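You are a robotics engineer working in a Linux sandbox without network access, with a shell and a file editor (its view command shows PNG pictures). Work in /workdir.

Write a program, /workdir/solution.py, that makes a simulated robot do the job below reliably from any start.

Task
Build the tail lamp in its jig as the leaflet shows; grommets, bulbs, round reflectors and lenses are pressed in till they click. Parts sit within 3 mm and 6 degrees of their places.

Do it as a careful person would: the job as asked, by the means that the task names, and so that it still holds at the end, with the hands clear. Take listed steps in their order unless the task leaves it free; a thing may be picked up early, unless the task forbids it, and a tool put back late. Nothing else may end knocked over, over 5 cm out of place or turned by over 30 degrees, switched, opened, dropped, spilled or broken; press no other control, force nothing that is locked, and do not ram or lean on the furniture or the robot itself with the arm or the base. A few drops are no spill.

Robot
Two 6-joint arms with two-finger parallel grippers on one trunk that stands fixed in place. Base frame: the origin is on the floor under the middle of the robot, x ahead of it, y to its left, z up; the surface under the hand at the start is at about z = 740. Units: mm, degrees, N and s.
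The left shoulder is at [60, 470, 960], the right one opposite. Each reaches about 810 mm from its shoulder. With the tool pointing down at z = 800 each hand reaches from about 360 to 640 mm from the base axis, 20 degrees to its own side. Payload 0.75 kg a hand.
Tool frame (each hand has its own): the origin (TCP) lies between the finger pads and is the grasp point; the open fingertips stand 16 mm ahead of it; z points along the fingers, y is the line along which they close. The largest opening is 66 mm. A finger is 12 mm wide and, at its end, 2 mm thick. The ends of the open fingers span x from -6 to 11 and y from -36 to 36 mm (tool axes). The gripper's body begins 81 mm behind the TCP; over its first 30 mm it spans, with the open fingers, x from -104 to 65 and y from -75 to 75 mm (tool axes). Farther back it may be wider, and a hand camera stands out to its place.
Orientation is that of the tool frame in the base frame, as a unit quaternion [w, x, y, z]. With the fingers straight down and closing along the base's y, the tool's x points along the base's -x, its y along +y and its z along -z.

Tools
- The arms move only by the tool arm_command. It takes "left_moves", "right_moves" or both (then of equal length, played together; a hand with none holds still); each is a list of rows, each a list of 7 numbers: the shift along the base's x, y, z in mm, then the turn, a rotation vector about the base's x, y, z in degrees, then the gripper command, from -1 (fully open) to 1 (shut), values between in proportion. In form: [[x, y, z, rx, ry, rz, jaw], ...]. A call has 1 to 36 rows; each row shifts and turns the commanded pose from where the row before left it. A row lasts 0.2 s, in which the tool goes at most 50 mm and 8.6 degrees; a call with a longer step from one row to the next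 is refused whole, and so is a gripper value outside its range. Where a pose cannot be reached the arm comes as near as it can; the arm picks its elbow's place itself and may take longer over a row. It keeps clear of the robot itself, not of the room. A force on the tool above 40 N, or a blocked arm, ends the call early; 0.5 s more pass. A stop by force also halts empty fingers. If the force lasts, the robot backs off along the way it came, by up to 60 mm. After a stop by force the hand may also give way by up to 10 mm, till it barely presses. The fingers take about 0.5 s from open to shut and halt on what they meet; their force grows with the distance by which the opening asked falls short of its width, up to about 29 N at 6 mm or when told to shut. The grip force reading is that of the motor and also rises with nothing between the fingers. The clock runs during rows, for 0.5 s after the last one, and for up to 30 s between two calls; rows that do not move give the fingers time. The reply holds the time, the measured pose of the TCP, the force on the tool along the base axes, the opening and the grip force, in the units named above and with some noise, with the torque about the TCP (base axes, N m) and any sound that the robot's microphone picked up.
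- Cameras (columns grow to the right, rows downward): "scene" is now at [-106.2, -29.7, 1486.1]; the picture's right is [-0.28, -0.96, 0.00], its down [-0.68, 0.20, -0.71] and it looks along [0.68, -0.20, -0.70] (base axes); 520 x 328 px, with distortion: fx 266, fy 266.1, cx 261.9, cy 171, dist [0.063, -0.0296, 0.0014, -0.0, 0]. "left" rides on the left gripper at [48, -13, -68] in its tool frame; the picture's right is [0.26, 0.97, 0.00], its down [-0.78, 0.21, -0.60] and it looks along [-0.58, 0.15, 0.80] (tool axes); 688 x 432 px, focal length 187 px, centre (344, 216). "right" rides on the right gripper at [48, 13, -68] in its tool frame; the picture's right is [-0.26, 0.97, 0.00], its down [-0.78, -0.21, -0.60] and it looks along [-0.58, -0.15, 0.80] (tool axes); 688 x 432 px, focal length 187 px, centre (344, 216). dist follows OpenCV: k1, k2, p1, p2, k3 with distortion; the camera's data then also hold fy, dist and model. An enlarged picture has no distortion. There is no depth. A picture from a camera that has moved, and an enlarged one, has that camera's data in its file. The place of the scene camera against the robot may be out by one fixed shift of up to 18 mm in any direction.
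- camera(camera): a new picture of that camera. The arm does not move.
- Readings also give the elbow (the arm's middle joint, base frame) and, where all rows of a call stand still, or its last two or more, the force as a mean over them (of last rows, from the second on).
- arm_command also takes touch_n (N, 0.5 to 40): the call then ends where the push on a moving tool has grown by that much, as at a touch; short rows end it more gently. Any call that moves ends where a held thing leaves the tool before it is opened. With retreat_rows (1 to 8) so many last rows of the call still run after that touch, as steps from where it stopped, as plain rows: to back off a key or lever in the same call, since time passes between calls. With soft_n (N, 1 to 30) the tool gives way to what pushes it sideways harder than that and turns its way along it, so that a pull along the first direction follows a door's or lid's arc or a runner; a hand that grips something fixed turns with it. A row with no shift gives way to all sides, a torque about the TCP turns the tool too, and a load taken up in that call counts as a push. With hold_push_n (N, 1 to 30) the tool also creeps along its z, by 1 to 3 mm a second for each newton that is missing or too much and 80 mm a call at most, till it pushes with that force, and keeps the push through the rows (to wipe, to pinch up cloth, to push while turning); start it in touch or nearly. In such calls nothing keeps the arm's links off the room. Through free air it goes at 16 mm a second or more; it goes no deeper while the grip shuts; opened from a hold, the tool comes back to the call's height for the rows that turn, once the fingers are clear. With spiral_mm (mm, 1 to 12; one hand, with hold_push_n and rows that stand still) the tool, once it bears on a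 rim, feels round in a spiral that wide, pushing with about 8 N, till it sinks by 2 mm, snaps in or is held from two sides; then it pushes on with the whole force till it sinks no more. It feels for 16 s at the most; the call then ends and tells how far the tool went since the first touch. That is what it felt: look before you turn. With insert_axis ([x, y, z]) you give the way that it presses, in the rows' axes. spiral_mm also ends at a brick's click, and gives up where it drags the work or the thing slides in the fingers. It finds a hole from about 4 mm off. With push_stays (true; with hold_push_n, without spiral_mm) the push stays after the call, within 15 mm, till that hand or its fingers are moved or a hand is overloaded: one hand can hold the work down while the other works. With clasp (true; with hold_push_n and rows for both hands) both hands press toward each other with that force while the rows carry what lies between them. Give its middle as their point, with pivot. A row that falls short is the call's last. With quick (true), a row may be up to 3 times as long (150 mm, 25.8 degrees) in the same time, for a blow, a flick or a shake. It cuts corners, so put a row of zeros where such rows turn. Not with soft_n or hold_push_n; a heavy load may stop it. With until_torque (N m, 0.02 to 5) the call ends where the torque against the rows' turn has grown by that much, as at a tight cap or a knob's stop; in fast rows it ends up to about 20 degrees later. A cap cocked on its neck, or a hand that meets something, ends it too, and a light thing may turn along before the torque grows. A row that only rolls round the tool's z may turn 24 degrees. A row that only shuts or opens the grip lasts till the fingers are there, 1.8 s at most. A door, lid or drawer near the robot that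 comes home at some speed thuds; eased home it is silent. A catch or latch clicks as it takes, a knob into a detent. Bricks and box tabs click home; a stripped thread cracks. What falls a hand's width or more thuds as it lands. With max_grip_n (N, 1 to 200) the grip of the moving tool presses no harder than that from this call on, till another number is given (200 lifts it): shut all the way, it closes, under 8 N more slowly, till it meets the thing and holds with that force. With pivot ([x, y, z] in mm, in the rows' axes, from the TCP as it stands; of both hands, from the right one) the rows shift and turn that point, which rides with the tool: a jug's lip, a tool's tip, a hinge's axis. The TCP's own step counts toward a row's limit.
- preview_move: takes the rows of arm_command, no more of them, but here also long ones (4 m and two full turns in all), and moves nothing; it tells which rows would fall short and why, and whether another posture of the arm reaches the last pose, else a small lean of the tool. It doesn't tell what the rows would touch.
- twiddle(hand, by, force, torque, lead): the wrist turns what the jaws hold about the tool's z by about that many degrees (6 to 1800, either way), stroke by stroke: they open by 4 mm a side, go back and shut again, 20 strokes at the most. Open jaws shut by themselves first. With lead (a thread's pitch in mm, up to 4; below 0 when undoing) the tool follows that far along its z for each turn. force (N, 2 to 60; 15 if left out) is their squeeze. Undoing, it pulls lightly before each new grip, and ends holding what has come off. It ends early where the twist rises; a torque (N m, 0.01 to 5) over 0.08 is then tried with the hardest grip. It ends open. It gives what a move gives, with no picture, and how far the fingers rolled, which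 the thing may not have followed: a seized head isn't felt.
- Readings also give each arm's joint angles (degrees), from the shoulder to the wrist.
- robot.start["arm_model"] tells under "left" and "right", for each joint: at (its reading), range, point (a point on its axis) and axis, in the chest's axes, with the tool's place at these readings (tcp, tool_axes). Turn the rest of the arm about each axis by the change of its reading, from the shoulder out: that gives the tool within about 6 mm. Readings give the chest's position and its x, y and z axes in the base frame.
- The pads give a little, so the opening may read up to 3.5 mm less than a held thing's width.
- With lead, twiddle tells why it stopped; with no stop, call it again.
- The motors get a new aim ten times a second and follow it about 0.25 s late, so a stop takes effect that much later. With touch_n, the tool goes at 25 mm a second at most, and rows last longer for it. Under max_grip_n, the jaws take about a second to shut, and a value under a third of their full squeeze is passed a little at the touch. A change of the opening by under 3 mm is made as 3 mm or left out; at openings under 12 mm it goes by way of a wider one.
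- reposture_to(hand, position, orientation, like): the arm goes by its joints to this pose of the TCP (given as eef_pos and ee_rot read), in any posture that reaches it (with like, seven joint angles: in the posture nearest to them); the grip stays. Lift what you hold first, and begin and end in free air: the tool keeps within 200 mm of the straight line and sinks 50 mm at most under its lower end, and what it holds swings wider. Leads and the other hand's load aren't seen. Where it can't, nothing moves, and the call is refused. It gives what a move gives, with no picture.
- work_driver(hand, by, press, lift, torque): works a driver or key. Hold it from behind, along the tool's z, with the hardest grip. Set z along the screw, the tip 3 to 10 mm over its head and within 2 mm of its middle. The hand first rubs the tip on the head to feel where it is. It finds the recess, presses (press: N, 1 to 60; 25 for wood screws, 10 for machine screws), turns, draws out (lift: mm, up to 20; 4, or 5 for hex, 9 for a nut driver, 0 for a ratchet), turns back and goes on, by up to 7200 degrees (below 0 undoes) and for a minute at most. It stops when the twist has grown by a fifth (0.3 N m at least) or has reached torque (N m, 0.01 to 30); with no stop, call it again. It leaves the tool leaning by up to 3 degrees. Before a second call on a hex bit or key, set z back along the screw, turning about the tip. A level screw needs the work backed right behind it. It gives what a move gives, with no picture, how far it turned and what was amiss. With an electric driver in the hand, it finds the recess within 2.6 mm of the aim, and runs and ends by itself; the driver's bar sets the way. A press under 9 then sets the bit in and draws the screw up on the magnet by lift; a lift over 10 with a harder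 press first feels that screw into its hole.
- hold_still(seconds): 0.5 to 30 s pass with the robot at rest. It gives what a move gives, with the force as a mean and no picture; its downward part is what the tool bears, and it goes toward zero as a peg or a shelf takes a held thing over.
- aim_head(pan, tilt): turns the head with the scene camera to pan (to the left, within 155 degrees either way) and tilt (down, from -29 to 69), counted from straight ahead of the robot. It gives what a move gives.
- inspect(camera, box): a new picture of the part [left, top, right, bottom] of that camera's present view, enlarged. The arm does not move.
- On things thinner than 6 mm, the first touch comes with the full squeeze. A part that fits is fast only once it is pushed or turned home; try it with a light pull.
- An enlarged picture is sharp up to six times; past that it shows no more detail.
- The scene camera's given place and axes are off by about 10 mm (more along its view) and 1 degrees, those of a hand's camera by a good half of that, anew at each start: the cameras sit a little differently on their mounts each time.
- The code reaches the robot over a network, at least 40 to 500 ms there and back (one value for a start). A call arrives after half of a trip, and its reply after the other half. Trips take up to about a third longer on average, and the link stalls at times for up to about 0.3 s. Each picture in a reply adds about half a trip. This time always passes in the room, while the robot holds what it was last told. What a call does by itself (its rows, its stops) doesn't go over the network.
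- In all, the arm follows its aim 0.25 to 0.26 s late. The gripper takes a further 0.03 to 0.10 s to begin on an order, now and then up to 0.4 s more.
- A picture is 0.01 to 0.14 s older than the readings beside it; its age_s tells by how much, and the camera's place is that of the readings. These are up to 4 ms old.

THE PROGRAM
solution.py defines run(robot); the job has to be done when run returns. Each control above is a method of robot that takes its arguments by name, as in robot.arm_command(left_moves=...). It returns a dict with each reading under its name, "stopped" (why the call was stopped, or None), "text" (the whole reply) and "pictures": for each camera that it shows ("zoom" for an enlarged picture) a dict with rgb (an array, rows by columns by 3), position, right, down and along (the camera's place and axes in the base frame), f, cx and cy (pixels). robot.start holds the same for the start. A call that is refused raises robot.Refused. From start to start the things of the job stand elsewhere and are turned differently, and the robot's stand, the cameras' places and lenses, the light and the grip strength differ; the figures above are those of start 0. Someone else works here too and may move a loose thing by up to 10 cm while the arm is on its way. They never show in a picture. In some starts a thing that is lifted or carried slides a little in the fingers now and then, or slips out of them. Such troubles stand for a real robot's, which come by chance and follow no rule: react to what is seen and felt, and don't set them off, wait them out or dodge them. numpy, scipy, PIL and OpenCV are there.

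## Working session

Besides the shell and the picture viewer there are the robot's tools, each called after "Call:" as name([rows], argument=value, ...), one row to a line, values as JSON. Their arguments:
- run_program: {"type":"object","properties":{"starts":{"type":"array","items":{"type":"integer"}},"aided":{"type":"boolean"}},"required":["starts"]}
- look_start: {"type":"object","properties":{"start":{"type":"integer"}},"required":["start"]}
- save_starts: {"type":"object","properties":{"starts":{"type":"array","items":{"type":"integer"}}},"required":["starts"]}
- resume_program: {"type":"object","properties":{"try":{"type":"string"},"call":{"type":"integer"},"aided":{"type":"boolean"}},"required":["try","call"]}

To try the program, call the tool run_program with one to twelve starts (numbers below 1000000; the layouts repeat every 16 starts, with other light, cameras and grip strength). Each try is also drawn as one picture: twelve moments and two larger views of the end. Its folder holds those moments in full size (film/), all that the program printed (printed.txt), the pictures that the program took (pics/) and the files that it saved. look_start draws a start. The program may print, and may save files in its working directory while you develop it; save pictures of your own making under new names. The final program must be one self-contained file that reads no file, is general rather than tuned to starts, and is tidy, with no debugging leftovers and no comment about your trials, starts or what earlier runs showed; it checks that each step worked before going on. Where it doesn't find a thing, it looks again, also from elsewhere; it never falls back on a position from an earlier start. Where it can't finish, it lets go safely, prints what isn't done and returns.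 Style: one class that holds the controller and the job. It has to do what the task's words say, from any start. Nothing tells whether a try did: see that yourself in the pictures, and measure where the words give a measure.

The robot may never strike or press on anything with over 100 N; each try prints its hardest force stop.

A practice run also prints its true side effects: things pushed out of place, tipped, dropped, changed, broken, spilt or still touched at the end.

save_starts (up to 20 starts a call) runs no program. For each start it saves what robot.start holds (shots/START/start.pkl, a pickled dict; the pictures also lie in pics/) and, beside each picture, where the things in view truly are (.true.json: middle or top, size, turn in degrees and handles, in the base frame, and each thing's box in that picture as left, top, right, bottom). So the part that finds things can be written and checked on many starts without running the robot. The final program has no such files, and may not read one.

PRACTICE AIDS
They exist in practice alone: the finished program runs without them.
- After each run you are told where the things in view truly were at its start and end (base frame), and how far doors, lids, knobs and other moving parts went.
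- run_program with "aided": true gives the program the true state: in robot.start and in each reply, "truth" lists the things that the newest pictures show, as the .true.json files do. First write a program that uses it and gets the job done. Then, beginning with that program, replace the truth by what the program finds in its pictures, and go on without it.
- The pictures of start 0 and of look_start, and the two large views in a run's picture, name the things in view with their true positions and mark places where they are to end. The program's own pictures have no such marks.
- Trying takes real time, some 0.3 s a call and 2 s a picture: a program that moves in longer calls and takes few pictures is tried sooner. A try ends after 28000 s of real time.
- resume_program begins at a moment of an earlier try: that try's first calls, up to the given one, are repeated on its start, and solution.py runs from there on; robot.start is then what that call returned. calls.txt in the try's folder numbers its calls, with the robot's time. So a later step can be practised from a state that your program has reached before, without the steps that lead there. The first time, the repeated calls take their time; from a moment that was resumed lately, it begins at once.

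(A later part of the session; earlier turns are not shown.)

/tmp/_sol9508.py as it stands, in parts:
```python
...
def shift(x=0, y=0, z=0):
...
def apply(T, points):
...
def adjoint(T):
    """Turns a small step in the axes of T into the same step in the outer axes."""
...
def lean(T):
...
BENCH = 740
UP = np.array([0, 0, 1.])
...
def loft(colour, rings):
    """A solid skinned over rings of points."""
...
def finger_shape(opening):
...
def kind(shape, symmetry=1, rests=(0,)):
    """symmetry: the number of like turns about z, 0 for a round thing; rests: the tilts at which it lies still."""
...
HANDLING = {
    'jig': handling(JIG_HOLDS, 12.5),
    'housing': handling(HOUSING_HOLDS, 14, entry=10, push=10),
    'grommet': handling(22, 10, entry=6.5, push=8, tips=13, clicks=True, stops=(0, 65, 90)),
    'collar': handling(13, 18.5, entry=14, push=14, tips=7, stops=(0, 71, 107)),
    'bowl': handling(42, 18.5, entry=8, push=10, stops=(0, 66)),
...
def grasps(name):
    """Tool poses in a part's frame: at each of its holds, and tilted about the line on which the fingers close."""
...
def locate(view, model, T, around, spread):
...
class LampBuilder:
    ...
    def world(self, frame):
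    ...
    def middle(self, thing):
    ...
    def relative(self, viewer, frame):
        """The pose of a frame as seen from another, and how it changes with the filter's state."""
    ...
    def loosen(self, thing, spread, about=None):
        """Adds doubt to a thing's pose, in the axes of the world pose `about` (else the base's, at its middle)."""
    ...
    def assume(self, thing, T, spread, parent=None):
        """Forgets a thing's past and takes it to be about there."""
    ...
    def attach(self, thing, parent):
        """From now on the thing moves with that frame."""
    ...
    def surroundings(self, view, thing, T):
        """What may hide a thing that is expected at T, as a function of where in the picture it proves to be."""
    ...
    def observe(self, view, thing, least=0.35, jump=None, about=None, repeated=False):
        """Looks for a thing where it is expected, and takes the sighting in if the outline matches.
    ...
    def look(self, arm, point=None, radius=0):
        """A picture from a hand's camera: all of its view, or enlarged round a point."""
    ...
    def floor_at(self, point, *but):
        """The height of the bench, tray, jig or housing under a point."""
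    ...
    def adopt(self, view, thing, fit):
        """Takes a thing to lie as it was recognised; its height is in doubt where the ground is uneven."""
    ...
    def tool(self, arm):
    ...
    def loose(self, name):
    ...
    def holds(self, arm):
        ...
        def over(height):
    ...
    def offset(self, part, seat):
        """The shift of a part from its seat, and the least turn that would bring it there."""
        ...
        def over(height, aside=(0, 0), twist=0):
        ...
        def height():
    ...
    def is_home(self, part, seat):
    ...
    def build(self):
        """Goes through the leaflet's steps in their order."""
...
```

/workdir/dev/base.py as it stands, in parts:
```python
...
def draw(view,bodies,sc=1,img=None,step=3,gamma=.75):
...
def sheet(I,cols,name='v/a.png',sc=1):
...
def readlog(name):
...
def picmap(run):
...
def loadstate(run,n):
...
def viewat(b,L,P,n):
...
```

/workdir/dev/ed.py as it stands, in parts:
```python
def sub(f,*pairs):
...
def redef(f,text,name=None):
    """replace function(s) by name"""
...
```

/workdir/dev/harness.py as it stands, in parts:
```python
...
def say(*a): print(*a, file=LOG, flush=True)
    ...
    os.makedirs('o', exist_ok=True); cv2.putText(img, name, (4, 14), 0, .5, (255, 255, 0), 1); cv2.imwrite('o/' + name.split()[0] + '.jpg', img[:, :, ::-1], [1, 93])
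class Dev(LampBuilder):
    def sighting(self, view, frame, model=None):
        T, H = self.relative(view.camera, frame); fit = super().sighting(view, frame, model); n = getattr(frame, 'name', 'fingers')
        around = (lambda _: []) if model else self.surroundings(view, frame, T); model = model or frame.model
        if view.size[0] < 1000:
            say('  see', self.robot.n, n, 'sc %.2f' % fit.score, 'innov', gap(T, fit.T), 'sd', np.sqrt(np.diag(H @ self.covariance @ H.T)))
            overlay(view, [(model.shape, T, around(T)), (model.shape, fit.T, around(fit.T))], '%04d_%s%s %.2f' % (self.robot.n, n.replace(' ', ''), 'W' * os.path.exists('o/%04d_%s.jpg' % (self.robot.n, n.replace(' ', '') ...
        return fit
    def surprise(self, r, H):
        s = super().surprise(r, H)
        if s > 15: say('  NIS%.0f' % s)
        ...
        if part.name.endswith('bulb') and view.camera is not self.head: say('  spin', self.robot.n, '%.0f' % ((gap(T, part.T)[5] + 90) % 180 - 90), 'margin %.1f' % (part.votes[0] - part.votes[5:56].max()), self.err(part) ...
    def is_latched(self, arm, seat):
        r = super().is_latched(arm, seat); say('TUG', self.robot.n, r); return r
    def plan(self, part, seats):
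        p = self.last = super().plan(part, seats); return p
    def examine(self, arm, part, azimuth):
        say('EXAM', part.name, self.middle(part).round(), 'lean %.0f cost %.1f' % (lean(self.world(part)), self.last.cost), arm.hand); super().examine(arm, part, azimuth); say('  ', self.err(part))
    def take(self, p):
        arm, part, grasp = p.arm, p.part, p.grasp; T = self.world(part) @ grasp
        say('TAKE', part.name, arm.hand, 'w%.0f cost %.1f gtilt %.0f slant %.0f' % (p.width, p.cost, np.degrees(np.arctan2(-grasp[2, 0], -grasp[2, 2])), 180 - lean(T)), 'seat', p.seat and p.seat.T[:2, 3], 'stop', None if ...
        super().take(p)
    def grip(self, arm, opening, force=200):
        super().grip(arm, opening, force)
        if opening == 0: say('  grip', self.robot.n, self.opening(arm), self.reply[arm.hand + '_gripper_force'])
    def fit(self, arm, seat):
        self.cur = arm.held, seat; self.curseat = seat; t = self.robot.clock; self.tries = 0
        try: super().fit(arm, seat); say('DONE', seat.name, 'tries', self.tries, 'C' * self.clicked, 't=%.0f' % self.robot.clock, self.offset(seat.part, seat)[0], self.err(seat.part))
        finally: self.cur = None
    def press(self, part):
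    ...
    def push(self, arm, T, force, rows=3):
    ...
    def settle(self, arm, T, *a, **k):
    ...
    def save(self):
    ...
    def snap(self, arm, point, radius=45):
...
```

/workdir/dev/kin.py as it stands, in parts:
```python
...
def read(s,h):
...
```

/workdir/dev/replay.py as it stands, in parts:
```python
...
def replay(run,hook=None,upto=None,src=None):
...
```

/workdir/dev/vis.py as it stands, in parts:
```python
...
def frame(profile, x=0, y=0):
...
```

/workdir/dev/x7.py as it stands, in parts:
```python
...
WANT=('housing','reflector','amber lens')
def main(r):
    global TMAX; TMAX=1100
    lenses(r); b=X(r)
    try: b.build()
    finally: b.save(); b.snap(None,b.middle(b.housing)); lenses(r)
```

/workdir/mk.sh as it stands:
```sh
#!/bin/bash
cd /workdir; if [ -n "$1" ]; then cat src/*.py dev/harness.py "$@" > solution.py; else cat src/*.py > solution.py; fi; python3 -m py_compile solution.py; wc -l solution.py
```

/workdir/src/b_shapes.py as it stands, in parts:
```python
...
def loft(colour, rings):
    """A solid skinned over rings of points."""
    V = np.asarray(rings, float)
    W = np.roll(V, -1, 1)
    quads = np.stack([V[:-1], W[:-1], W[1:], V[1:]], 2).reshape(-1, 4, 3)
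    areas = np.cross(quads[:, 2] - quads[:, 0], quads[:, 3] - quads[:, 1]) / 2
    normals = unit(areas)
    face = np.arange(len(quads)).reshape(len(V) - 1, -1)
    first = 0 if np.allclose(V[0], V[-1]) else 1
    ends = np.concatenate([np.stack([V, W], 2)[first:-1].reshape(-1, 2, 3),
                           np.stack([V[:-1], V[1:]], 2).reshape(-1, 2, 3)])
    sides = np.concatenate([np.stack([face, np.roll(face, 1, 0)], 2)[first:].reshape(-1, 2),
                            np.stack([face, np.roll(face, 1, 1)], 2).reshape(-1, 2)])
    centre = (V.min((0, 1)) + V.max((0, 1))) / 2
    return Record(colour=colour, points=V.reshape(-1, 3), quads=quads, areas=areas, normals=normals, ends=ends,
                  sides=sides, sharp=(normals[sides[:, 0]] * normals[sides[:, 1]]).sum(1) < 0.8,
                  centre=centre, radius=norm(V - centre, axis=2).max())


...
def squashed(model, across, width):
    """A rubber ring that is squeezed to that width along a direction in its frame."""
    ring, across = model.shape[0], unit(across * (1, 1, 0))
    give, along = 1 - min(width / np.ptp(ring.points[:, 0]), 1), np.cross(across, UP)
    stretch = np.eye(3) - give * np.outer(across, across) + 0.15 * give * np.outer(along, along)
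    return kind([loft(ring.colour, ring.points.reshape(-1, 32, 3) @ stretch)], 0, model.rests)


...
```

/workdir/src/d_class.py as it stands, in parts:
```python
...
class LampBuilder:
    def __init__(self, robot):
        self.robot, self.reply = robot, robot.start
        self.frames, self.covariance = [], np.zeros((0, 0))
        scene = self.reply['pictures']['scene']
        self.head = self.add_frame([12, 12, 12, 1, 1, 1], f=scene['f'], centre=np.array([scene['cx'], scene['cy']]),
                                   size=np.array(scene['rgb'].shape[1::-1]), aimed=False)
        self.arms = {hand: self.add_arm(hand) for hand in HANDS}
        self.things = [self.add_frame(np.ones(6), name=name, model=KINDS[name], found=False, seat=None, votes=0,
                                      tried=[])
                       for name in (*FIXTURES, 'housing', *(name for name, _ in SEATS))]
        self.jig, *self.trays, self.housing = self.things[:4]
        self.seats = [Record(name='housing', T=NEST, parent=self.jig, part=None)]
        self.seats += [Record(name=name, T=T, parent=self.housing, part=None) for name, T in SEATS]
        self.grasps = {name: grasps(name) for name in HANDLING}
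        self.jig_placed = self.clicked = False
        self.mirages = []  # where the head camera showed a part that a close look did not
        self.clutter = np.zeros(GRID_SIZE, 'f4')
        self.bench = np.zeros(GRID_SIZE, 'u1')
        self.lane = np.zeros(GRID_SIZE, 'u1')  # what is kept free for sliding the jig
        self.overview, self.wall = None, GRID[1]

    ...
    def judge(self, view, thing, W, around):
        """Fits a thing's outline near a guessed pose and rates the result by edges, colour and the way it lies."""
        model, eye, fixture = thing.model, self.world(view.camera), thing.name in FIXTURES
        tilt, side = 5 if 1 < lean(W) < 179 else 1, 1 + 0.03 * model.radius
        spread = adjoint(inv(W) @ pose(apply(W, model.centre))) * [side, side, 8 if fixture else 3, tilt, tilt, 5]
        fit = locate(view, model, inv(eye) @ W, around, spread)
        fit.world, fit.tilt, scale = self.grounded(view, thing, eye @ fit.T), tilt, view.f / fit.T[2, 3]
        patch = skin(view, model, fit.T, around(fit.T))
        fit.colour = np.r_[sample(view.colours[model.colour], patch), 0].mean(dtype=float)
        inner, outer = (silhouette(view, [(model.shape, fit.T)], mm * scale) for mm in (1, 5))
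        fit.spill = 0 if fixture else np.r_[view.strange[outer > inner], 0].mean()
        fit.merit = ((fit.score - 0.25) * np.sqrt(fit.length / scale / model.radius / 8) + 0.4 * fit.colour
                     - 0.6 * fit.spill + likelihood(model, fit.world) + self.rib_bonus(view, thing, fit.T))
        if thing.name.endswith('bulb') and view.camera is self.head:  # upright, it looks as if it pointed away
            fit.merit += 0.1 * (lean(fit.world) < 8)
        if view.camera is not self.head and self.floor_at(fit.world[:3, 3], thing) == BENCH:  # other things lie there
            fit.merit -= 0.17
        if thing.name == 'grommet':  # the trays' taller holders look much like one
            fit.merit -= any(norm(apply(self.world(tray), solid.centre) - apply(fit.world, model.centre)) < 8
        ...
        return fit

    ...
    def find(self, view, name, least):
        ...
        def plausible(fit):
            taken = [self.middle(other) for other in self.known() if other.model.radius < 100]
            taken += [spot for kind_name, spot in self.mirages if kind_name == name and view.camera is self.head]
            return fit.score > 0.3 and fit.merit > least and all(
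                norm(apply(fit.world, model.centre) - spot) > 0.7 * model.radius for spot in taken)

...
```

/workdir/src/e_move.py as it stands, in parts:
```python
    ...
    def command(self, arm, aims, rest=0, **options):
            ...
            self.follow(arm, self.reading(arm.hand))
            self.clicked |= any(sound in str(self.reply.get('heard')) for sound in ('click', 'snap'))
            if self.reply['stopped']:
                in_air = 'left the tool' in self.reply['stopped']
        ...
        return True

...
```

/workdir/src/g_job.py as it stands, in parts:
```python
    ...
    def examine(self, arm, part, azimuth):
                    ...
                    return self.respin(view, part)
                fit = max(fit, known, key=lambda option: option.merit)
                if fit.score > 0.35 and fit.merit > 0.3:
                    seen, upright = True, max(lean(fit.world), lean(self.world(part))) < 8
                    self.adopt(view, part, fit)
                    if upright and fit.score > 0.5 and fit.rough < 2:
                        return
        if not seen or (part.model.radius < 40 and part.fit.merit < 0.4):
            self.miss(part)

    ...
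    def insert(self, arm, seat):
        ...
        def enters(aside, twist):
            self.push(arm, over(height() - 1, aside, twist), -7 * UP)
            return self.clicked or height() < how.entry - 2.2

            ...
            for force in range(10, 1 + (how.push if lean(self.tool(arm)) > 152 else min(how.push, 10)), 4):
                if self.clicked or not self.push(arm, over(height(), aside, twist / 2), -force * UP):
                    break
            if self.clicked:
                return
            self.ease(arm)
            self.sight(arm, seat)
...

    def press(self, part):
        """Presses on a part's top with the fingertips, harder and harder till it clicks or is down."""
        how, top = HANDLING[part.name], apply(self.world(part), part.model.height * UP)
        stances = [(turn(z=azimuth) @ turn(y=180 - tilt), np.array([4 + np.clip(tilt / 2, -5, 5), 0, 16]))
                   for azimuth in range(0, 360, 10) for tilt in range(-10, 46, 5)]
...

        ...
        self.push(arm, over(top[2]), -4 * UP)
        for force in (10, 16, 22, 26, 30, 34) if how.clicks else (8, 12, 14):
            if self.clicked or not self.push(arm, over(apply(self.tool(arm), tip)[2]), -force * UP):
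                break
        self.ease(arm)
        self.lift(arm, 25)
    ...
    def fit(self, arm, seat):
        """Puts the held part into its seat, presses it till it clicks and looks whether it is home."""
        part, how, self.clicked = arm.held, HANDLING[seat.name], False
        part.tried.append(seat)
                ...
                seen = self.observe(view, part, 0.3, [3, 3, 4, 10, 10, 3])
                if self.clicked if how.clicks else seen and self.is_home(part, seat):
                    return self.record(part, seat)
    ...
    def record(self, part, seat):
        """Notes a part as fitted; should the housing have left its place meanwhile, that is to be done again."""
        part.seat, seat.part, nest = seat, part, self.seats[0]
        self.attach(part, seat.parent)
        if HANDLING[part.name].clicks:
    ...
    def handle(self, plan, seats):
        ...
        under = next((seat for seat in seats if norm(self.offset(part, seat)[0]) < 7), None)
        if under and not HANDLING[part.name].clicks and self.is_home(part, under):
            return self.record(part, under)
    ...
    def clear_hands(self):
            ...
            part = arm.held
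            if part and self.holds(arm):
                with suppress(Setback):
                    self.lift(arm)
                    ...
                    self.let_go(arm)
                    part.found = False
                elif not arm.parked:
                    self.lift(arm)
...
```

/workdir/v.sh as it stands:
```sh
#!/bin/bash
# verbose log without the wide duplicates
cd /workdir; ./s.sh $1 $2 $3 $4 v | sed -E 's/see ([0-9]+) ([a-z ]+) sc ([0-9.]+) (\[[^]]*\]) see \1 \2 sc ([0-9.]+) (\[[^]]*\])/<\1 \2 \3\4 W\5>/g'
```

```bash
cd /workdir && cat > /tmp/e.py <<'E'
exec(open('/workdir/dev/ed.py').read())
sub('b_shapes',"return Record(colour=colour, points=V.reshape(-1, 3), quads=quads, areas=areas, normals=normals, ends=ends,\n                  sides=sides, sharp=",
 "return Record(colour=colour, rings=V, points=V.reshape(-1, 3), quads=quads, areas=areas, normals=normals,\n                  ends=ends, sides=sides, sharp=",
 "ring.points.reshape(-1, 32, 3) @ stretch","ring.rings @ stretch")
sub('d_class',"        self.jig_placed = self.clicked = False\n","        self.jig_placed = False\n        self.clicks = 0  # catches heard to take since the last part was fitted, less those heard to come loose\n",
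"""        if view.camera is not self.head and self.floor_at(fit.world[:3, 3], thing) == BENCH:  # other things lie there
            fit.merit -= 0.17
""","""        if view.camera is not self.head:  # a wrong reading often fits best when sunk into the ground
            fit.merit -= 0.04 * np.clip(fit.world[2, 3] - (eye @ fit.T)[2, 3] - 3, 0, 7.5)
""",
"if kind_name == name and view.camera is self.head]","if kind_name == name\n                      and (view.camera is self.head or fit.merit < 0.6)]")
redef('d_class','''
    def assembly(self, thing):
        """A thing's model together with the parts that have clicked into it."""
        latched = [seat for seat in self.seats if seat.part and seat.parent is thing and HANDLING[seat.name].clicks]
        return kind(thing.model.shape + [loft(solid.colour, apply(seat.T, solid.rings))
                                         for seat in latched for solid in seat.part.model.shape])

    def sighting(self, view, frame, model=None):
        """Fits a thing's outline, or that of a model which nothing hides, near where it is expected."""
        T, H = self.relative(view.camera, frame)
        spread = np.linalg.cholesky(2 * H @ self.covariance @ H.T + np.diag([0.2] * 3 + [0.05] * 3))
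        around = (lambda _: []) if model else self.surroundings(view, frame, T)
        return locate(view, model or self.assembly(frame), T, around, spread)
''','sighting')
sub('e_move',"""            self.clicked |= any(sound in str(self.reply.get('heard')) for sound in ('click', 'snap'))
""","""            heard = str(self.reply.get('heard'))
            self.clicks += heard.count('click') + heard.count('snap') - heard.count('pop')
""")
redef('g_job','''
    def is_latched(self, arm, seat):
        """Tries a gripped part with a light pull: if it is latched, the housing comes up with it."""
        start, spot = self.tool(arm), self.world(seat)[:3, 3]
        self.observe(self.look(arm, spot, 110), self.housing)
        riding = self.relative(arm.camera, self.housing)[0]
        self.settle(arm, shift(z=9) @ start, 1.5, 3)
        view, model = self.look(arm, spot, 110), self.assembly(self.housing)
        spread = adjoint(seat.T) * [0.7, 0.7, 0.7, 2, 2, 1]
        came, stayed = (locate(view, model, T, self.surroundings(view, self.housing, T), spread).score
                        for T in (riding, self.relative(arm.camera, self.housing)[0]))
        if came < stayed + 0.1:
            return False
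        self.push(arm, start, -4 * UP)
        self.loosen(self.housing, [0.7, 0.7, 0.3, 0.2, 0.2, 0.4])
        return True
''')
sub('g_job',"return self.clicked or height() < how.entry - 2.2","return self.clicks > 0 or height() < how.entry - 2.2",
"""                if self.clicked or not self.push(arm, over(height(), aside, twist / 2), -force * UP):
                    break
            if self.clicked:
                return
""","""                before = height()
                if self.clicks > 0 or not self.push(arm, over(before, aside, twist / 2), -force * UP):
                    break
                if not how.clicks and height() > before - 1:
                    break
            if self.clicks > 0:
                return
""",
"""        for force in (10, 16, 22, 26, 30, 34) if how.clicks else (8, 12, 14):
            if self.clicked or not self.push(arm, over(apply(self.tool(arm), tip)[2]), -force * UP):
                break
""","""        for force in (10, 16, 22, 26, 30, 34) if clicks < how.clicks else (8, 12, 14):
            if self.clicks > clicks or not self.push(arm, over(apply(self.tool(arm), tip)[2]), -force * UP):
                break
""",
"        how, top = HANDLING[part.name], apply(self.world(part), part.model.height * UP)\n","        how, top, clicks = HANDLING[part.name], apply(self.world(part), part.model.height * UP), self.clicks\n",
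"part, how, self.clicked = arm.held, HANDLING[seat.name], False","part, how, self.clicks = arm.held, HANDLING[seat.name], min(self.clicks, 0)",
"if self.clicked if how.clicks else seen and self.is_home(part, seat):","if self.clicks >= how.clicks and (how.clicks or seen and self.is_home(part, seat)):",
"        part.seat, seat.part, nest = seat, part, self.seats[0]\n","        part.seat, seat.part, self.clicks, nest = seat, part, 0, self.seats[0]\n",
"if under and not HANDLING[part.name].clicks and self.is_home(part, under):","if under and (self.clicks > 0 if HANDLING[part.name].clicks else self.is_home(part, under)):",
"            if part and self.holds(arm):\n","            if part and self.holds(arm) and self.clicks < 1:\n",
"                    part.found = False\n","                    part.found = self.clicks > 0\n",
"""        if not seen or (part.model.radius < 40 and part.fit.merit < 0.4):
""","""        least = 0.5 if self.floor_at(self.middle(part), part) == BENCH else 0.4  # other things lie on the bare bench
        if not seen or (part.model.radius < 40 and part.fit.merit < least):
""",
"""                fit = max(fit, known, key=lambda option: option.merit)
                if fit.score > 0.35 and fit.merit > 0.3:
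                    seen, upright = True, max(lean(fit.world), lean(self.world(part))) < 8
                    self.adopt(view, part, fit)
""","""                upright = max(lean(fit.world), lean(self.world(part))) < 8
                fit = max(fit, known, key=lambda option: option.merit)
                if fit.score > 0.35 and fit.merit > 0.3:
                    seen = True
                    self.adopt(view, part, fit)
""")
sub('/workdir/dev/harness.py',"class Dev(LampBuilder):\n","class Dev(LampBuilder):\n    clicked = property(lambda s: s.clicks > 0)\n","model = model or frame.model","model = model or self.assembly(frame)")
E
python3 /tmp/e.py && grep -n "clicked" src/* ; python3 dev/t26.py; cat dev/replay.py; ./v.sh 027 34 701 740 | cut -c1-150
```

```text
src/d_class.py:191:        """A thing's model together with the parts that have clicked into it."""
182 lean 179 sc 0.54 len 1.4 col 0.82 spill 0.40 m 0.50 [ 249.8  -345.13  748.03] [ 249.9  -345.27  748.18]
182 lean 1 sc 0.51 len 1.4 col 0.75 spill 0.36 m 0.30 [ 248.96 -344.14  739.92] [ 254.23 -350.88  748.06]
182 lean 180 sc 0.55 len 1.4 col 0.81 spill 0.40 m 0.51 [ 249.62 -344.87  747.64] [ 249.92 -345.25  748.07]
203 lean 179 sc 0.57 len 1.4 col 0.84 spill 0.37 m 0.56 [ 250.89 -342.67  748.32] [ 250.82 -342.58  748.22]
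203 lean 1 sc 0.51 len 1.4 col 0.74 spill 0.34 m 0.32 [ 249.97 -341.38  740.  ] [ 254.91 -348.26  748.09]
203 lean 179 sc 0.57 len 1.4 col 0.83 spill 0.37 m 0.55 [ 250.85 -342.6   748.25] [ 250.85 -342.59  748.24]
205 lean 180 sc 0.60 len 1.5 col 0.91 spill 0.31 m 0.68 [ 250.49 -342.63  746.68] [ 251.07 -342.87  748.08]
205 lean 1 sc 0.62 len 1.5 col 0.88 spill 0.31 m 0.55 [ 250.29 -342.6   739.49] [ 253.71 -344.03  748.07]
205 lean 179 sc 0.60 len 1.5 col 0.91 spill 0.31 m 0.68 [ 250.4  -342.6   746.44] [ 251.09 -342.89  748.1 ]
# replay(run, hook): re-executes a run's own solution.py on its logged replies; hook(globals) may patch it
import tempfile
class Done(BaseException): pass
def replay(run,hook=None,upto=None,src=None):
    d=glob.glob(f'/workdir/runs/{run}*')[0]; L=readlog(os.path.basename(d)); pics=sorted(glob.glob(d+'/pics/*.png'),key=lambda f:int(os.path.basename(f).split('_')[0]))
    need=sum(len(a['pictures']) for n,k,a in L[1:]); pics=pics[len(pics)-need:]
    class Fake:
        start=L[0][2]; i=0
        def __getattr__(s,name):
            def call(**k):
                s.i+=1
                if s.i>=len(L) or (upto and s.i>upto): raise Done
                n,k0,a=L[s.i]
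                if n!=name: print('diverged at',s.i,n,name); raise Done
                a=dict(a,pictures={c:dict(p,rgb=cv2.imread(pics.pop(0))[:,:,::-1].copy()) for c,p in a['pictures'].items()}); return a
            return call
    for p in L[0][2]['pictures'].values(): p['rgb']=np.zeros((432,688,3),'u1')
    os.makedirs('/tmp/rp',exist_ok=True); t=tempfile.mkdtemp(dir='/tmp/rp'); os.chdir(t); G={'__name__':'sol'}; exec(compile(open(src or d+'/solution.py').read(),src or d+'/solution.py','exec'),G)
    if hook: hook(G)
    try: G['run'](Fake())
    except Done: pass
    os.chdir('/workdir'); return t
 <701 housing 0.82[-0.2 0.1 -0.2 0 0.1 0] W0.82> <701 reflector 0.76[-0.1 0 1.2 0.1 -0.1 0.2] W0.77> DONE reflector tries 1 C t=1077 [0 0 0] e[5.1 -2.
@701 EXAM red lens [446 219 767] lean 0 cost 1.1 left see 704 housing sc 0.43 [-0.6 0.8 0.4 -0.1 0.1 0.1] see 704 jig sc 0.50 [0.2 0.2 0.1 -0.4 0 0.2]
TAKE red lens left w56 cost 1.1 gtilt 23 slant 23 seat [0 0] <706 red lens 0.80[0.4 0.3 -0.6 0.6 -0.1 0] W0.83> set 709 3 [-0.6 0.5 -2.1] set 710 1 [0
hover 720 [0 -0.2 10.8] F0[-0.1 -1.3 7.3]0.6[0 0 1]55.1 F4[-1.9 0.2 3.1]0.9[-3 6 1]55.1 F7[-2.2 0 1.9]1.0[2 0 10]55.1 F10[-2.3 -0.3 1.9]1.6[3 -3 13]55
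hover 729 [-0.3 0.3 9.9] F0[0.9 -0.2 9.4]0.4[-2 2 8]55.1 F4[0.1 0.9 8.4]0.9[-3 9 5]55.1 F7[-4.2 1.2 5.7]1.9[2 -1 6]55.1 F7[-4.8 0.9 4.1]1.8[2 -5 7]55.
hover 740 [0.1 -0.3 9.8]
```

```bash
cd /workdir && awk '/^STATE 701/,/^STATE 79/' runs/027_start34/dbg.txt | grep -E "see .*housing|SETB" | cut -c1-100 | head -40; cat > dev/t28.py <<'E'
exec(open('dev/base.py').read()); exec(open('dev/replay.py').read())
# replay an old run; at each housing sighting in [a,b] also fit the assembly and print the difference
run,a,z=sys.argv[1],int(sys.argv[2]),int(sys.argv[3])
L=readlog(run); P=picmap(run); b=loadstate(run,a); I=[]
import copy
for mode in (0,1):
    b=loadstate(run,a)
    if mode==0: b.assembly=lambda t:t.model
    part=b.loose('red lens')[0]; arm=b.arms['left']
    for n in P:
        if a<n<=z and os.path.exists(f'runs/{run}/o/{n:04d}_housing.jpg'):
            view=viewat(b,L,P,n)
            if n>711 and not part.parent:
                G=b.grasps['red lens']; k=np.flatnonzero(G.tilts==22.5)[0]; b.assume(part,inv(G.poses[0,k]),[20,20,3,3,3,3],arm.tool)
            if part.parent: b.observe(view,part,.3,[4,4,4,3,8,3])
            b.loosen(b.housing,[.3,.3,0,0,0,.15]); t=time.time(); f=b.sighting(view,b.housing); t=time.time()-t; ok=b.observe(view,b.housing,.3,[4,4,.5,0,0,2])
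            print(mode,n,'%.2f'%f.score,ok,b.offset(b.housing,b.seats[0])[0],b.offset(part,b.seats[-3])[0],'%.2fs'%t)
            if n in (717,737): I.append(draw(view,[(b.assembly(b.housing).shape,b.relative(view.camera,b.housing)[0]),(part.model.shape,b.relative(view.camera,part)[0]),(finger_shape(55),inv(arm.camera.T))]))
sheet(I,2)
E
python3 dev/t28.py 027_start34 701 795
```

```text
  see 704 housing sc 0.43 innov [-0.6  0.8  0.4 -0.1  0.1  0.1] sd [2.1 1.1 2.  0.3 0.3 0.3]
  see 714 housing sc 0.62 innov [ 0.9  0.3 -0.1  0.   0.1 -0.2] sd [1.  1.1 0.9 0.3 0.3 0.3]
  see 714 housing sc 0.56 innov [ 0.9  0.2 -1.  -0.5  0.8 -0.4] sd [4.1 4.1 1.  0.3 0.3 2. ]
  see 717 housing sc 0.62 innov [ 0.7  0.  -0.7  0.   0.3 -0.4] sd [0.6 0.6 0.6 0.3 0.3 0.3]
  see 717 housing sc 0.62 innov [-1.   0.7  0.4 -0.1 -0.2  0.4] sd [4.1 4.  0.8 0.3 0.3 2. ]
  see 726 housing sc 0.49 innov [ 3.  -1.1 -2.2  0.4  0.5 -0.8] sd [0.7 0.7 0.7 0.3 0.3 0.3]
  see 726 housing sc 0.46 innov [ 2.6 -0.6 -1.2  0.5  0.9 -1. ] sd [4.1 4.1 0.8 0.3 0.3 2. ]
  see 736 housing sc 0.49 innov [ 0.  -1.  -0.1 -0.   0.4 -0.8] sd [0.8 0.8 0.7 0.3 0.3 0.3]
  see 736 housing sc 0.45 innov [ 1.  -3.  -2.3  0.3  0.2 -0.4] sd [4.1 4.1 0.9 0.3 0.3 2. ]
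  see 738 housing sc 0.62 innov [ 0.1 -1.3 -2.3 -0.2  0.3  0.4] sd [0.6 0.6 0.6 0.3 0.2 0.3]
  see 738 housing sc 0.55 innov [ 0.2 -1.  -2.2 -0.4 -0.1  0.2] sd [4.1 4.1 0.8 0.3 0.2 2. ]
  see 757 housing sc 0.59 innov [ 0.7 -0.8 -0.2  0.  -0.1 -0. ] sd [0.9 1.  0.8 0.3 0.3 0.4]
  see 757 housing sc 0.52 innov [ 1.4 -2.7 -2.6  0.1 -0.5  1.2] sd [4.1 4.1 1.  0.3 0.3 2. ]
  see 775 housing sc 0.61 innov [ 1.8 -2.6 -4.   0.   0.3 -0.1] sd [0.9 0.9 0.8 0.3 0.3 0.4]
  see 775 housing sc 0.60 innov [ 1.6 -2.9 -4.3  0.1  0.7 -0.1] sd [4.1 4.1 1.  0.3 0.3 2. ]
  see 795 housing sc 0.55 innov [ 0.6 -0.8 -1.4 -0.  -0.1 -0. ] sd [0.9 1.  0.8 0.3 0.3 0.4]
  see 795 housing sc 0.56 innov [ 0.7 -1.1 -1.8  0.1 -0.1 -0. ] sd [4.1 4.1 1.  0.3 0.3 2. ]
SETBACK 804 the red lens does not go in
  see 836 housing sc 0.41 innov [-2.6  2.1  2.5 -0.5  0.3  0. ] sd [1.1 1.1 0.9 0.3 0.3 0.4]
  see 836 housing sc 0.73 innov [-5.6  2.4  3.1 -0.3 -0.4  0.1] sd [4.2 4.2 1.  0.3 0.3 2. ]
  see 839 housing sc 0.66 innov [-0.1 -0.   1.5 -0.1 -0.3  0.1] sd [0.6 0.6 0.7 0.2 0.2 0.3]
  see 839 housing sc 0.64 innov [-0.2 -0.2  1.  -0.2 -0.1 -0. ] sd [4.1 4.  0.8 0.2 0.2 2. ]
  see 849 housing sc 0.68 innov [-0.1  0.3  0.7 -0.1 -0.2  0.4] sd [0.7 0.7 0.7 0.2 0.2 0.3]
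  see 849 housing sc 0.68 innov [ 0.   0.4  0.9 -0.  -0.3  0.5] sd [4.1 4.1 0.8 0.2 0.2 2. ]
  see 853 housing sc 0.66 innov [-0.3  0.1  0.8  0.  -0.  -0. ] sd [0.6 0.6 0.6 0.2 0.2 0.2]
  see 853 housing sc 0.64 innov [-0.1  0.2  0.4 -0.4 -0.2  0. ] sd [3.1 3.1 2.1 1.  1.  2. ]
  see 856 housing sc 0.60 innov [ 0.6 -0.2  0.9  0.  -0.1  0.2] sd [0.9 0.9 0.8 0.2 0.2 0.3]
  see 868 housing sc 0.61 innov [ 0.1 -0.   1.4 -0.1 -0.3 -0.1] sd [0.8 0.8 0.7 0.2 0.2 0.2]
  see 868 housing sc 0.64 innov [ 0.1 -0.   1.4 -0.  -0.3 -0.1] sd [3.1 3.1 2.1 1.  1.  2. ]
  see 870 housing sc 0.64 innov [ 0.1  0.4  1.3  0.  -0.3 -0.1] sd [1.4 1.  1.4 0.3 0.3 0.3]
  see 879 housing sc 0.67 innov [-0.4  0.9  0.4 -0.2 -0.5  0.3] sd [1.  1.1 1.  0.3 0.3 0.3]
  see 879 housing sc 0.69 innov [-0.4  0.8  0.1 -0.4 -0.3  0.3] sd [4.1 4.2 1.1 0.3 0.3 2. ]
  see 881 housing sc 0.63 innov [ 0.3  0.2  0.2  0.1 -0.3  0.2] sd [0.5 0.6 0.6 0.2 0.2 0.2]
  see 881 housing sc 0.64 innov [ 0.1  0.2  0.5 -0.4 -0.1  0.1] sd [4.  4.  0.8 0.2 0.2 2. ]
  see 891 housing sc 0.73 innov [-0.3  0.4  0.1 -0.7  0.3  0. ] sd [0.7 0.8 0.7 0.2 0.2 0.3]
  see 891 housing sc 0.74 innov [-0.2  0.5 -0.7 -0.   0.4  0.2] sd [4.1 4.1 0.9 0.2 0.2 2. ]
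  see 895 housing sc 0.70 innov [-0.2  0.3  0.   0.3 -0.1  0.1] sd [0.6 0.6 0.6 0.2 0.2 0.2]
  see 895 housing sc 0.72 innov [-0.2  0.2  0.2 -0.  -0.1  0. ] sd [3.1 3.1 2.1 1.  1.  2. ]
  see 898 housing sc 0.67 innov [-0.1  0.2 -0.1 -0.1 -0.2  0. ] sd [0.7 0.8 0.7 0.2 0.2 0.2]
  see 907 housing sc 0.63 innov [-0.2  0.2  0.1  0.1 -0.4  0.1] sd [0.7 0.8 0.7 0.2 0.2 0.2]
0 704 0.43 True [-0.24 -0.29 -0.36] [ 64.79 282.27 -34.76] 0.16s
0 714 0.58 True [ 0.07 -0.22 -0.34] [-5.36  0.74 28.19] 0.07s
0 717 0.60 True [-0.58  0.05 -0.32] [-0.49  0.45 12.08] 0.07s
0 726 0.55 True [-0.66  0.3  -0.3 ] [-0.29 -0.36 -0.07] 0.08s
0 736 0.52 True [-0.88 -0.93 -0.58] [-0.05 -0.37  0.34] 0.09s
0 738 0.60 True [-0.8  -0.81 -0.57] [ 3.17 -2.14  7.7 ] 0.08s
0 757 0.46 True [-0.46 -1.18 -0.5 ] [ 2.25 -1.79  7.35] 0.08s
0 775 0.65 True [-0.73 -0.88 -0.52] [ 6.92 -0.02  8.61] 0.08s
0 795 0.60 True [-0.72 -0.9  -0.48] [ 7.71 -4.01  7.04] 0.08s
1 704 0.43 True [-0.23 -0.27 -0.36] [ 64.78 282.25 -34.76] 0.16s
1 714 0.59 True [-0.29 -0.23 -0.32] [-4.29  0.85 27.71] 0.11s
1 717 0.60 True [-0.37 -0.1  -0.3 ] [-0.48  0.8  11.58] 0.09s
1 726 0.60 True [-0.47  0.19 -0.32] [-0.16 -0.17 -0.25] 0.08s
1 736 0.58 True [-0.48 -0.23 -0.33] [ 0.62  1.62 -0.33] 0.14s
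1 738 0.57 True [-0.18 -0.38 -0.33] [ 2.85 -0.17  7.67] 0.10s
1 757 0.53 True [-0.46 -0.48 -0.32] [ 2.48 -1.59  6.53] 0.07s
1 775 0.56 True [-0.53 -0.27 -0.32] [6.95 0.99 7.58] 0.13s
1 795 0.53 True [-0.56 -0.38 -0.31] [ 8.8  -2.47  4.8 ] 0.14s
```

```bash
cd /workdir && awk '/^STATE 701/,/^SETBACK 804/' runs/027_start34/dbg.txt | sed -n '8,75p' | cut -c1-110; python3 mont.py v/b.png 2 1 runs/027_start34/o/07{17,26}_{housing,redlens}.jpg
```

```text
TAKE red lens left w56 cost 1.1 gtilt 23 slant 23 seat [0. 0.] stop None
  see 706 red lens sc 0.80 innov [ 0.4  0.3 -0.6  0.6 -0.1 -0. ] sd [1.  0.9 0.8 0.4 0.3 0.6]
  see 706 red lens sc 0.83 innov [-3.3  0.6 -2.5  0.3 -0.8 -0.2] sd [6.1 6.1 1.7 0.4 0.3 8. ]
  set 709 3 [-0.6  0.5 -2.1]
  set 710 1 [ 0.2  0.4 -1. ]
  grip 711 55.1 32.8
  see 714 red lens sc 0.75 innov [ 1.  -0.3  1.1 -0.2  0.2  0.1] sd [1.6 1.4 0.9 3.1 2.8 3. ]
  see 714 red lens sc 0.70 innov [ 1.2 -0.4  1.2  0.5  0.  -0.3] sd [ 6.9  2.   4.1  4.3 12.3  4.3]
  see 714 housing sc 0.62 innov [ 0.9  0.3 -0.1  0.   0.1 -0.2] sd [1.  1.1 0.9 0.3 0.3 0.3]
  see 714 housing sc 0.56 innov [ 0.9  0.2 -1.  -0.5  0.8 -0.4] sd [4.1 4.1 1.  0.3 0.3 2. ]
  inhand 714 [ 1.1 -0.2  1.  -0.4  0.2  0.1]
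  set 716 2 [-1.3  0.4 -0.5]
  see 717 red lens sc 0.77 innov [ 0.1  0.1  0.7  0.6 -0.1 -0.2] sd [0.9 0.4 0.4 1.  2.  0.5]
  see 717 red lens sc 0.77 innov [ 0.1  0.2  0.8  0.9 -0.1 -0.2] sd [ 6.5  1.4  4.   3.1 12.2  3. ]
  see 717 housing sc 0.62 innov [ 0.7  0.  -0.7  0.   0.3 -0.4] sd [0.6 0.6 0.6 0.3 0.3 0.3]
  see 717 housing sc 0.62 innov [-1.   0.7  0.4 -0.1 -0.2  0.4] sd [4.1 4.  0.8 0.3 0.3 2. ]
  inhand 717 [ 0.  -0.1  0.5  0.2 -0.1 -0.2]
  set 720 3 [-0.  -0.2  0.8]
  hover 720 [-0.  -0.2 10.8]
  F0 721 [-0.1 -1.3  7.3] 0.6 [0. 0. 1.] 55.1 
  F4 722 [-1.9  0.2  3.1] 0.9 [-3.  6.  1.] 55.1 
  F7 723 [-2.2 -0.   1.9] 1.0 [ 2.  0. 10.] 55.1 
  F10 724 [-2.3 -0.3  1.9] 1.6 [ 3. -3. 13.] 55.1 
  see 726 red lens sc 0.71 innov [-0.5 -0.3 -0.1 -0.9  1.2  0. ] sd [0.9 0.3 0.4 0.8 2.  0.5]
  see 726 red lens sc 0.72 innov [-0.4 -0.  -1.5 -0.5  1.2 -0.4] sd [ 6.5  1.4  4.   3.1 12.2  3. ]
  see 726 housing sc 0.49 innov [ 3.  -1.1 -2.2  0.4  0.5 -0.8] sd [0.7 0.7 0.7 0.3 0.3 0.3]
  see 726 housing sc 0.46 innov [ 2.6 -0.6 -1.2  0.5  0.9 -1. ] sd [4.1 4.1 0.8 0.3 0.3 2. ]
  NIS34
  inhand 726 [-0.1 -0.  -0.1 -0.3  1.2  0. ]
  set 729 3 [-0.3  0.3 -0.1]
  hover 729 [-0.3  0.3  9.9]
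  F0 730 [ 0.9 -0.2  9.4] 0.4 [-2.  2.  8.] 55.1 
  F4 731 [0.1 0.9 8.4] 0.9 [-3.  9.  5.] 55.1 
  F7 732 [-4.2  1.2  5.7] 1.9 [ 2. -1.  6.] 55.1 
  F7 733 [-4.8  0.9  4.1] 1.8 [ 2. -5.  7.] 55.1 
  F10 734 [-4.8  0.6  3.6] 1.7 [ 2. -1. 14.] 55.1 
  see 736 red lens sc 0.72 innov [-0.8  0.2  0.1  0.6  1.8  0.5] sd [0.9 0.3 0.4 0.8 2.  0.5]
  see 736 red lens sc 0.75 innov [-0.6  1.5 -1.1  4.6  1.   0.5] sd [ 6.5  1.4  4.   3.1 12.2  3. ]
  see 736 housing sc 0.49 innov [ 0.  -1.  -0.1 -0.   0.4 -0.8] sd [0.8 0.8 0.7 0.3 0.3 0.3]
  see 736 housing sc 0.45 innov [ 1.  -3.  -2.3  0.3  0.2 -0.4] sd [4.1 4.1 0.9 0.3 0.3 2. ]
  inhand 736 [-0.2 -0.   0.   0.2  1.8  0.5]
  set 737 1 [-1.4 -0.9 -0.2]
  see 738 red lens sc 0.75 innov [ 0.1 -0.   0.  -0.1 -0.  -0. ] sd [0.9 0.3 0.4 0.8 2.  0.5]
  see 738 red lens sc 0.77 innov [-0.  -0.2 -1.7 -0.1 -0.4  0.1] sd [ 6.6  1.4  4.   3.1 12.2  3. ]
  see 738 housing sc 0.62 innov [ 0.1 -1.3 -2.3 -0.2  0.3  0.4] sd [0.6 0.6 0.6 0.3 0.2 0.3]
  see 738 housing sc 0.55 innov [ 0.2 -1.  -2.2 -0.4 -0.1  0.2] sd [4.1 4.1 0.8 0.3 0.2 2. ]
  inhand 738 [ 0.  0.  0. -0. -0. -0.]
  set 740 2 [-0.9 -0.3 -0.2]
  hover 740 [ 0.1 -0.3  9.8]
  F0 741 [ 1.7 -0.5  8.6] 0.4 [ 2. -5.  8.] 55.1 
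  F4 742 [1.8 0.  7.7] 1.0 [-4.  9.  6.] 55.1 
  F7 743 [0.1 0.8 6. ] 1.2 [ 5. -7.  7.] 55.1 
  F7 744 [0.  0.2 6. ] 1.8 [-2. 10.  9.] 55.1 
  set 749 4 [ 1.   1.4 -1.3]
  hover 749 [0.1 0.6 8.7]
  F0 750 [2.  0.4 7.1] 0.7 [-6. 11.  3.] 55.1 
  F4 751 [2.2 0.1 6.1] 0.7 [0. 7. 4.] 55.1 
  F7 752 [2.  0.3 6. ] 0.6 [ 3.  1. 11.] 55.1 
  F7 753 [0.9 1.1 6.2] 1.1 [ 4. -7.  6.] 55.1 
  set 756 2 [-1.1 -1.9 -1.9]
  see 757 red lens sc 0.71 innov [ 0.7 -0.3  0.3 -1.  -1.5 -0.1] sd [0.9 0.3 0.4 0.8 2.  0.5]
  see 757 red lens sc 0.70 innov [ 0.7 -0.7  0.2 -1.9 -1.5 -0.1] sd [ 6.5  1.4  4.   3.1 12.2  3. ]
  see 757 housing sc 0.59 innov [ 0.7 -0.8 -0.2  0.  -0.1 -0. ] sd [0.9 1.  0.8 0.3 0.3 0.4]
  see 757 housing sc 0.52 innov [ 1.4 -2.7 -2.6  0.1 -0.5  1.2] sd [4.1 4.1 1.  0.3 0.3 2. ]
  inhand 757 [ 0.1 -0.   0.3 -0.4 -1.5 -0.1]
  set 759 2 [0.1 0.8 0.2]
  hover 759 [ 0.2  2.2 10.2]
  F0 760 [1.3 0.1 9.5] 0.6 [-5. 10.  4.] 55.1 
(864, 1376, 3)
```

View /workdir/v/b.png

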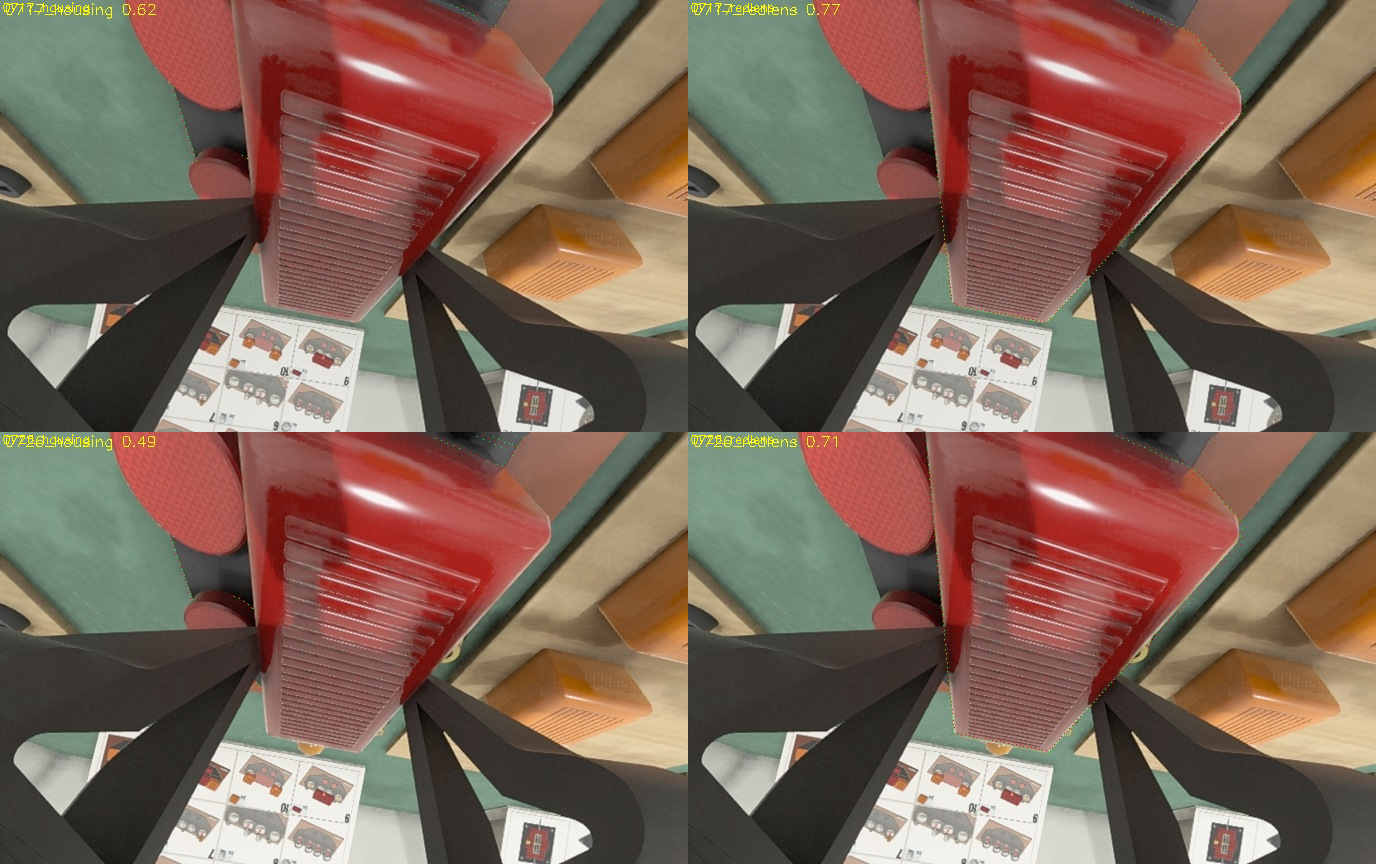

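```bash
cd /workdir && grep -h "^END" runs/027*/dbg.txt; free -m | head -2; df -h /workdir | tail -1; python3 - <<'E'
exec(open('/workdir/dev/ed.py').read())
sub('/workdir/dev/harness.py',"        r = super().is_latched(arm, seat); say('TUG', self.robot.n, r); return r\n","""        global locate; old = locate; sc = []
        def locate(*a): f = old(*a); sc.append(round(f.score, 2)); return f
        try: r = super().is_latched(arm, seat)
        finally: locate = old
        say('TUG', self.robot.n, r, sc); return r
""")
open('dev/full2.py','w').write('''def main(r):
    b=Dev(r); b.build(); b.save(); b.snap(None,b.middle(b.housing)); import resource; u=resource.getrusage(0); say('END cpu %.0f rss %d'%(u.ru_utime,u.ru_maxrss/1e3))
    if all(s.part for s in b.seats) and r.clock < 1500:
        seat=b.seats[[-1,-3,-4][r.n%3]]; part=seat.part; seat.part=part.seat=None; b.attach(part,None); say('TUGTEST',seat.name)
        b.build(); b.snap(None,b.middle(b.housing))
''')
E
./mk.sh dev/full2.py; rm -rf /tmp/src_028; cp -r src /tmp/src_028
```

```text
END cpu 163 rss 291
END cpu 182 rss 300
END cpu 143 rss 265
END quit
END cpu 184 rss 281
END cpu 176 rss 300
END cpu 186 rss 267
END cpu 165 rss 284
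               total        used        free      shared  buff/cache   available
Mem:            3984         368        3198          13         678        3616
/dev/vda        252G   14G   68G  17% /
2091 solution.py
```

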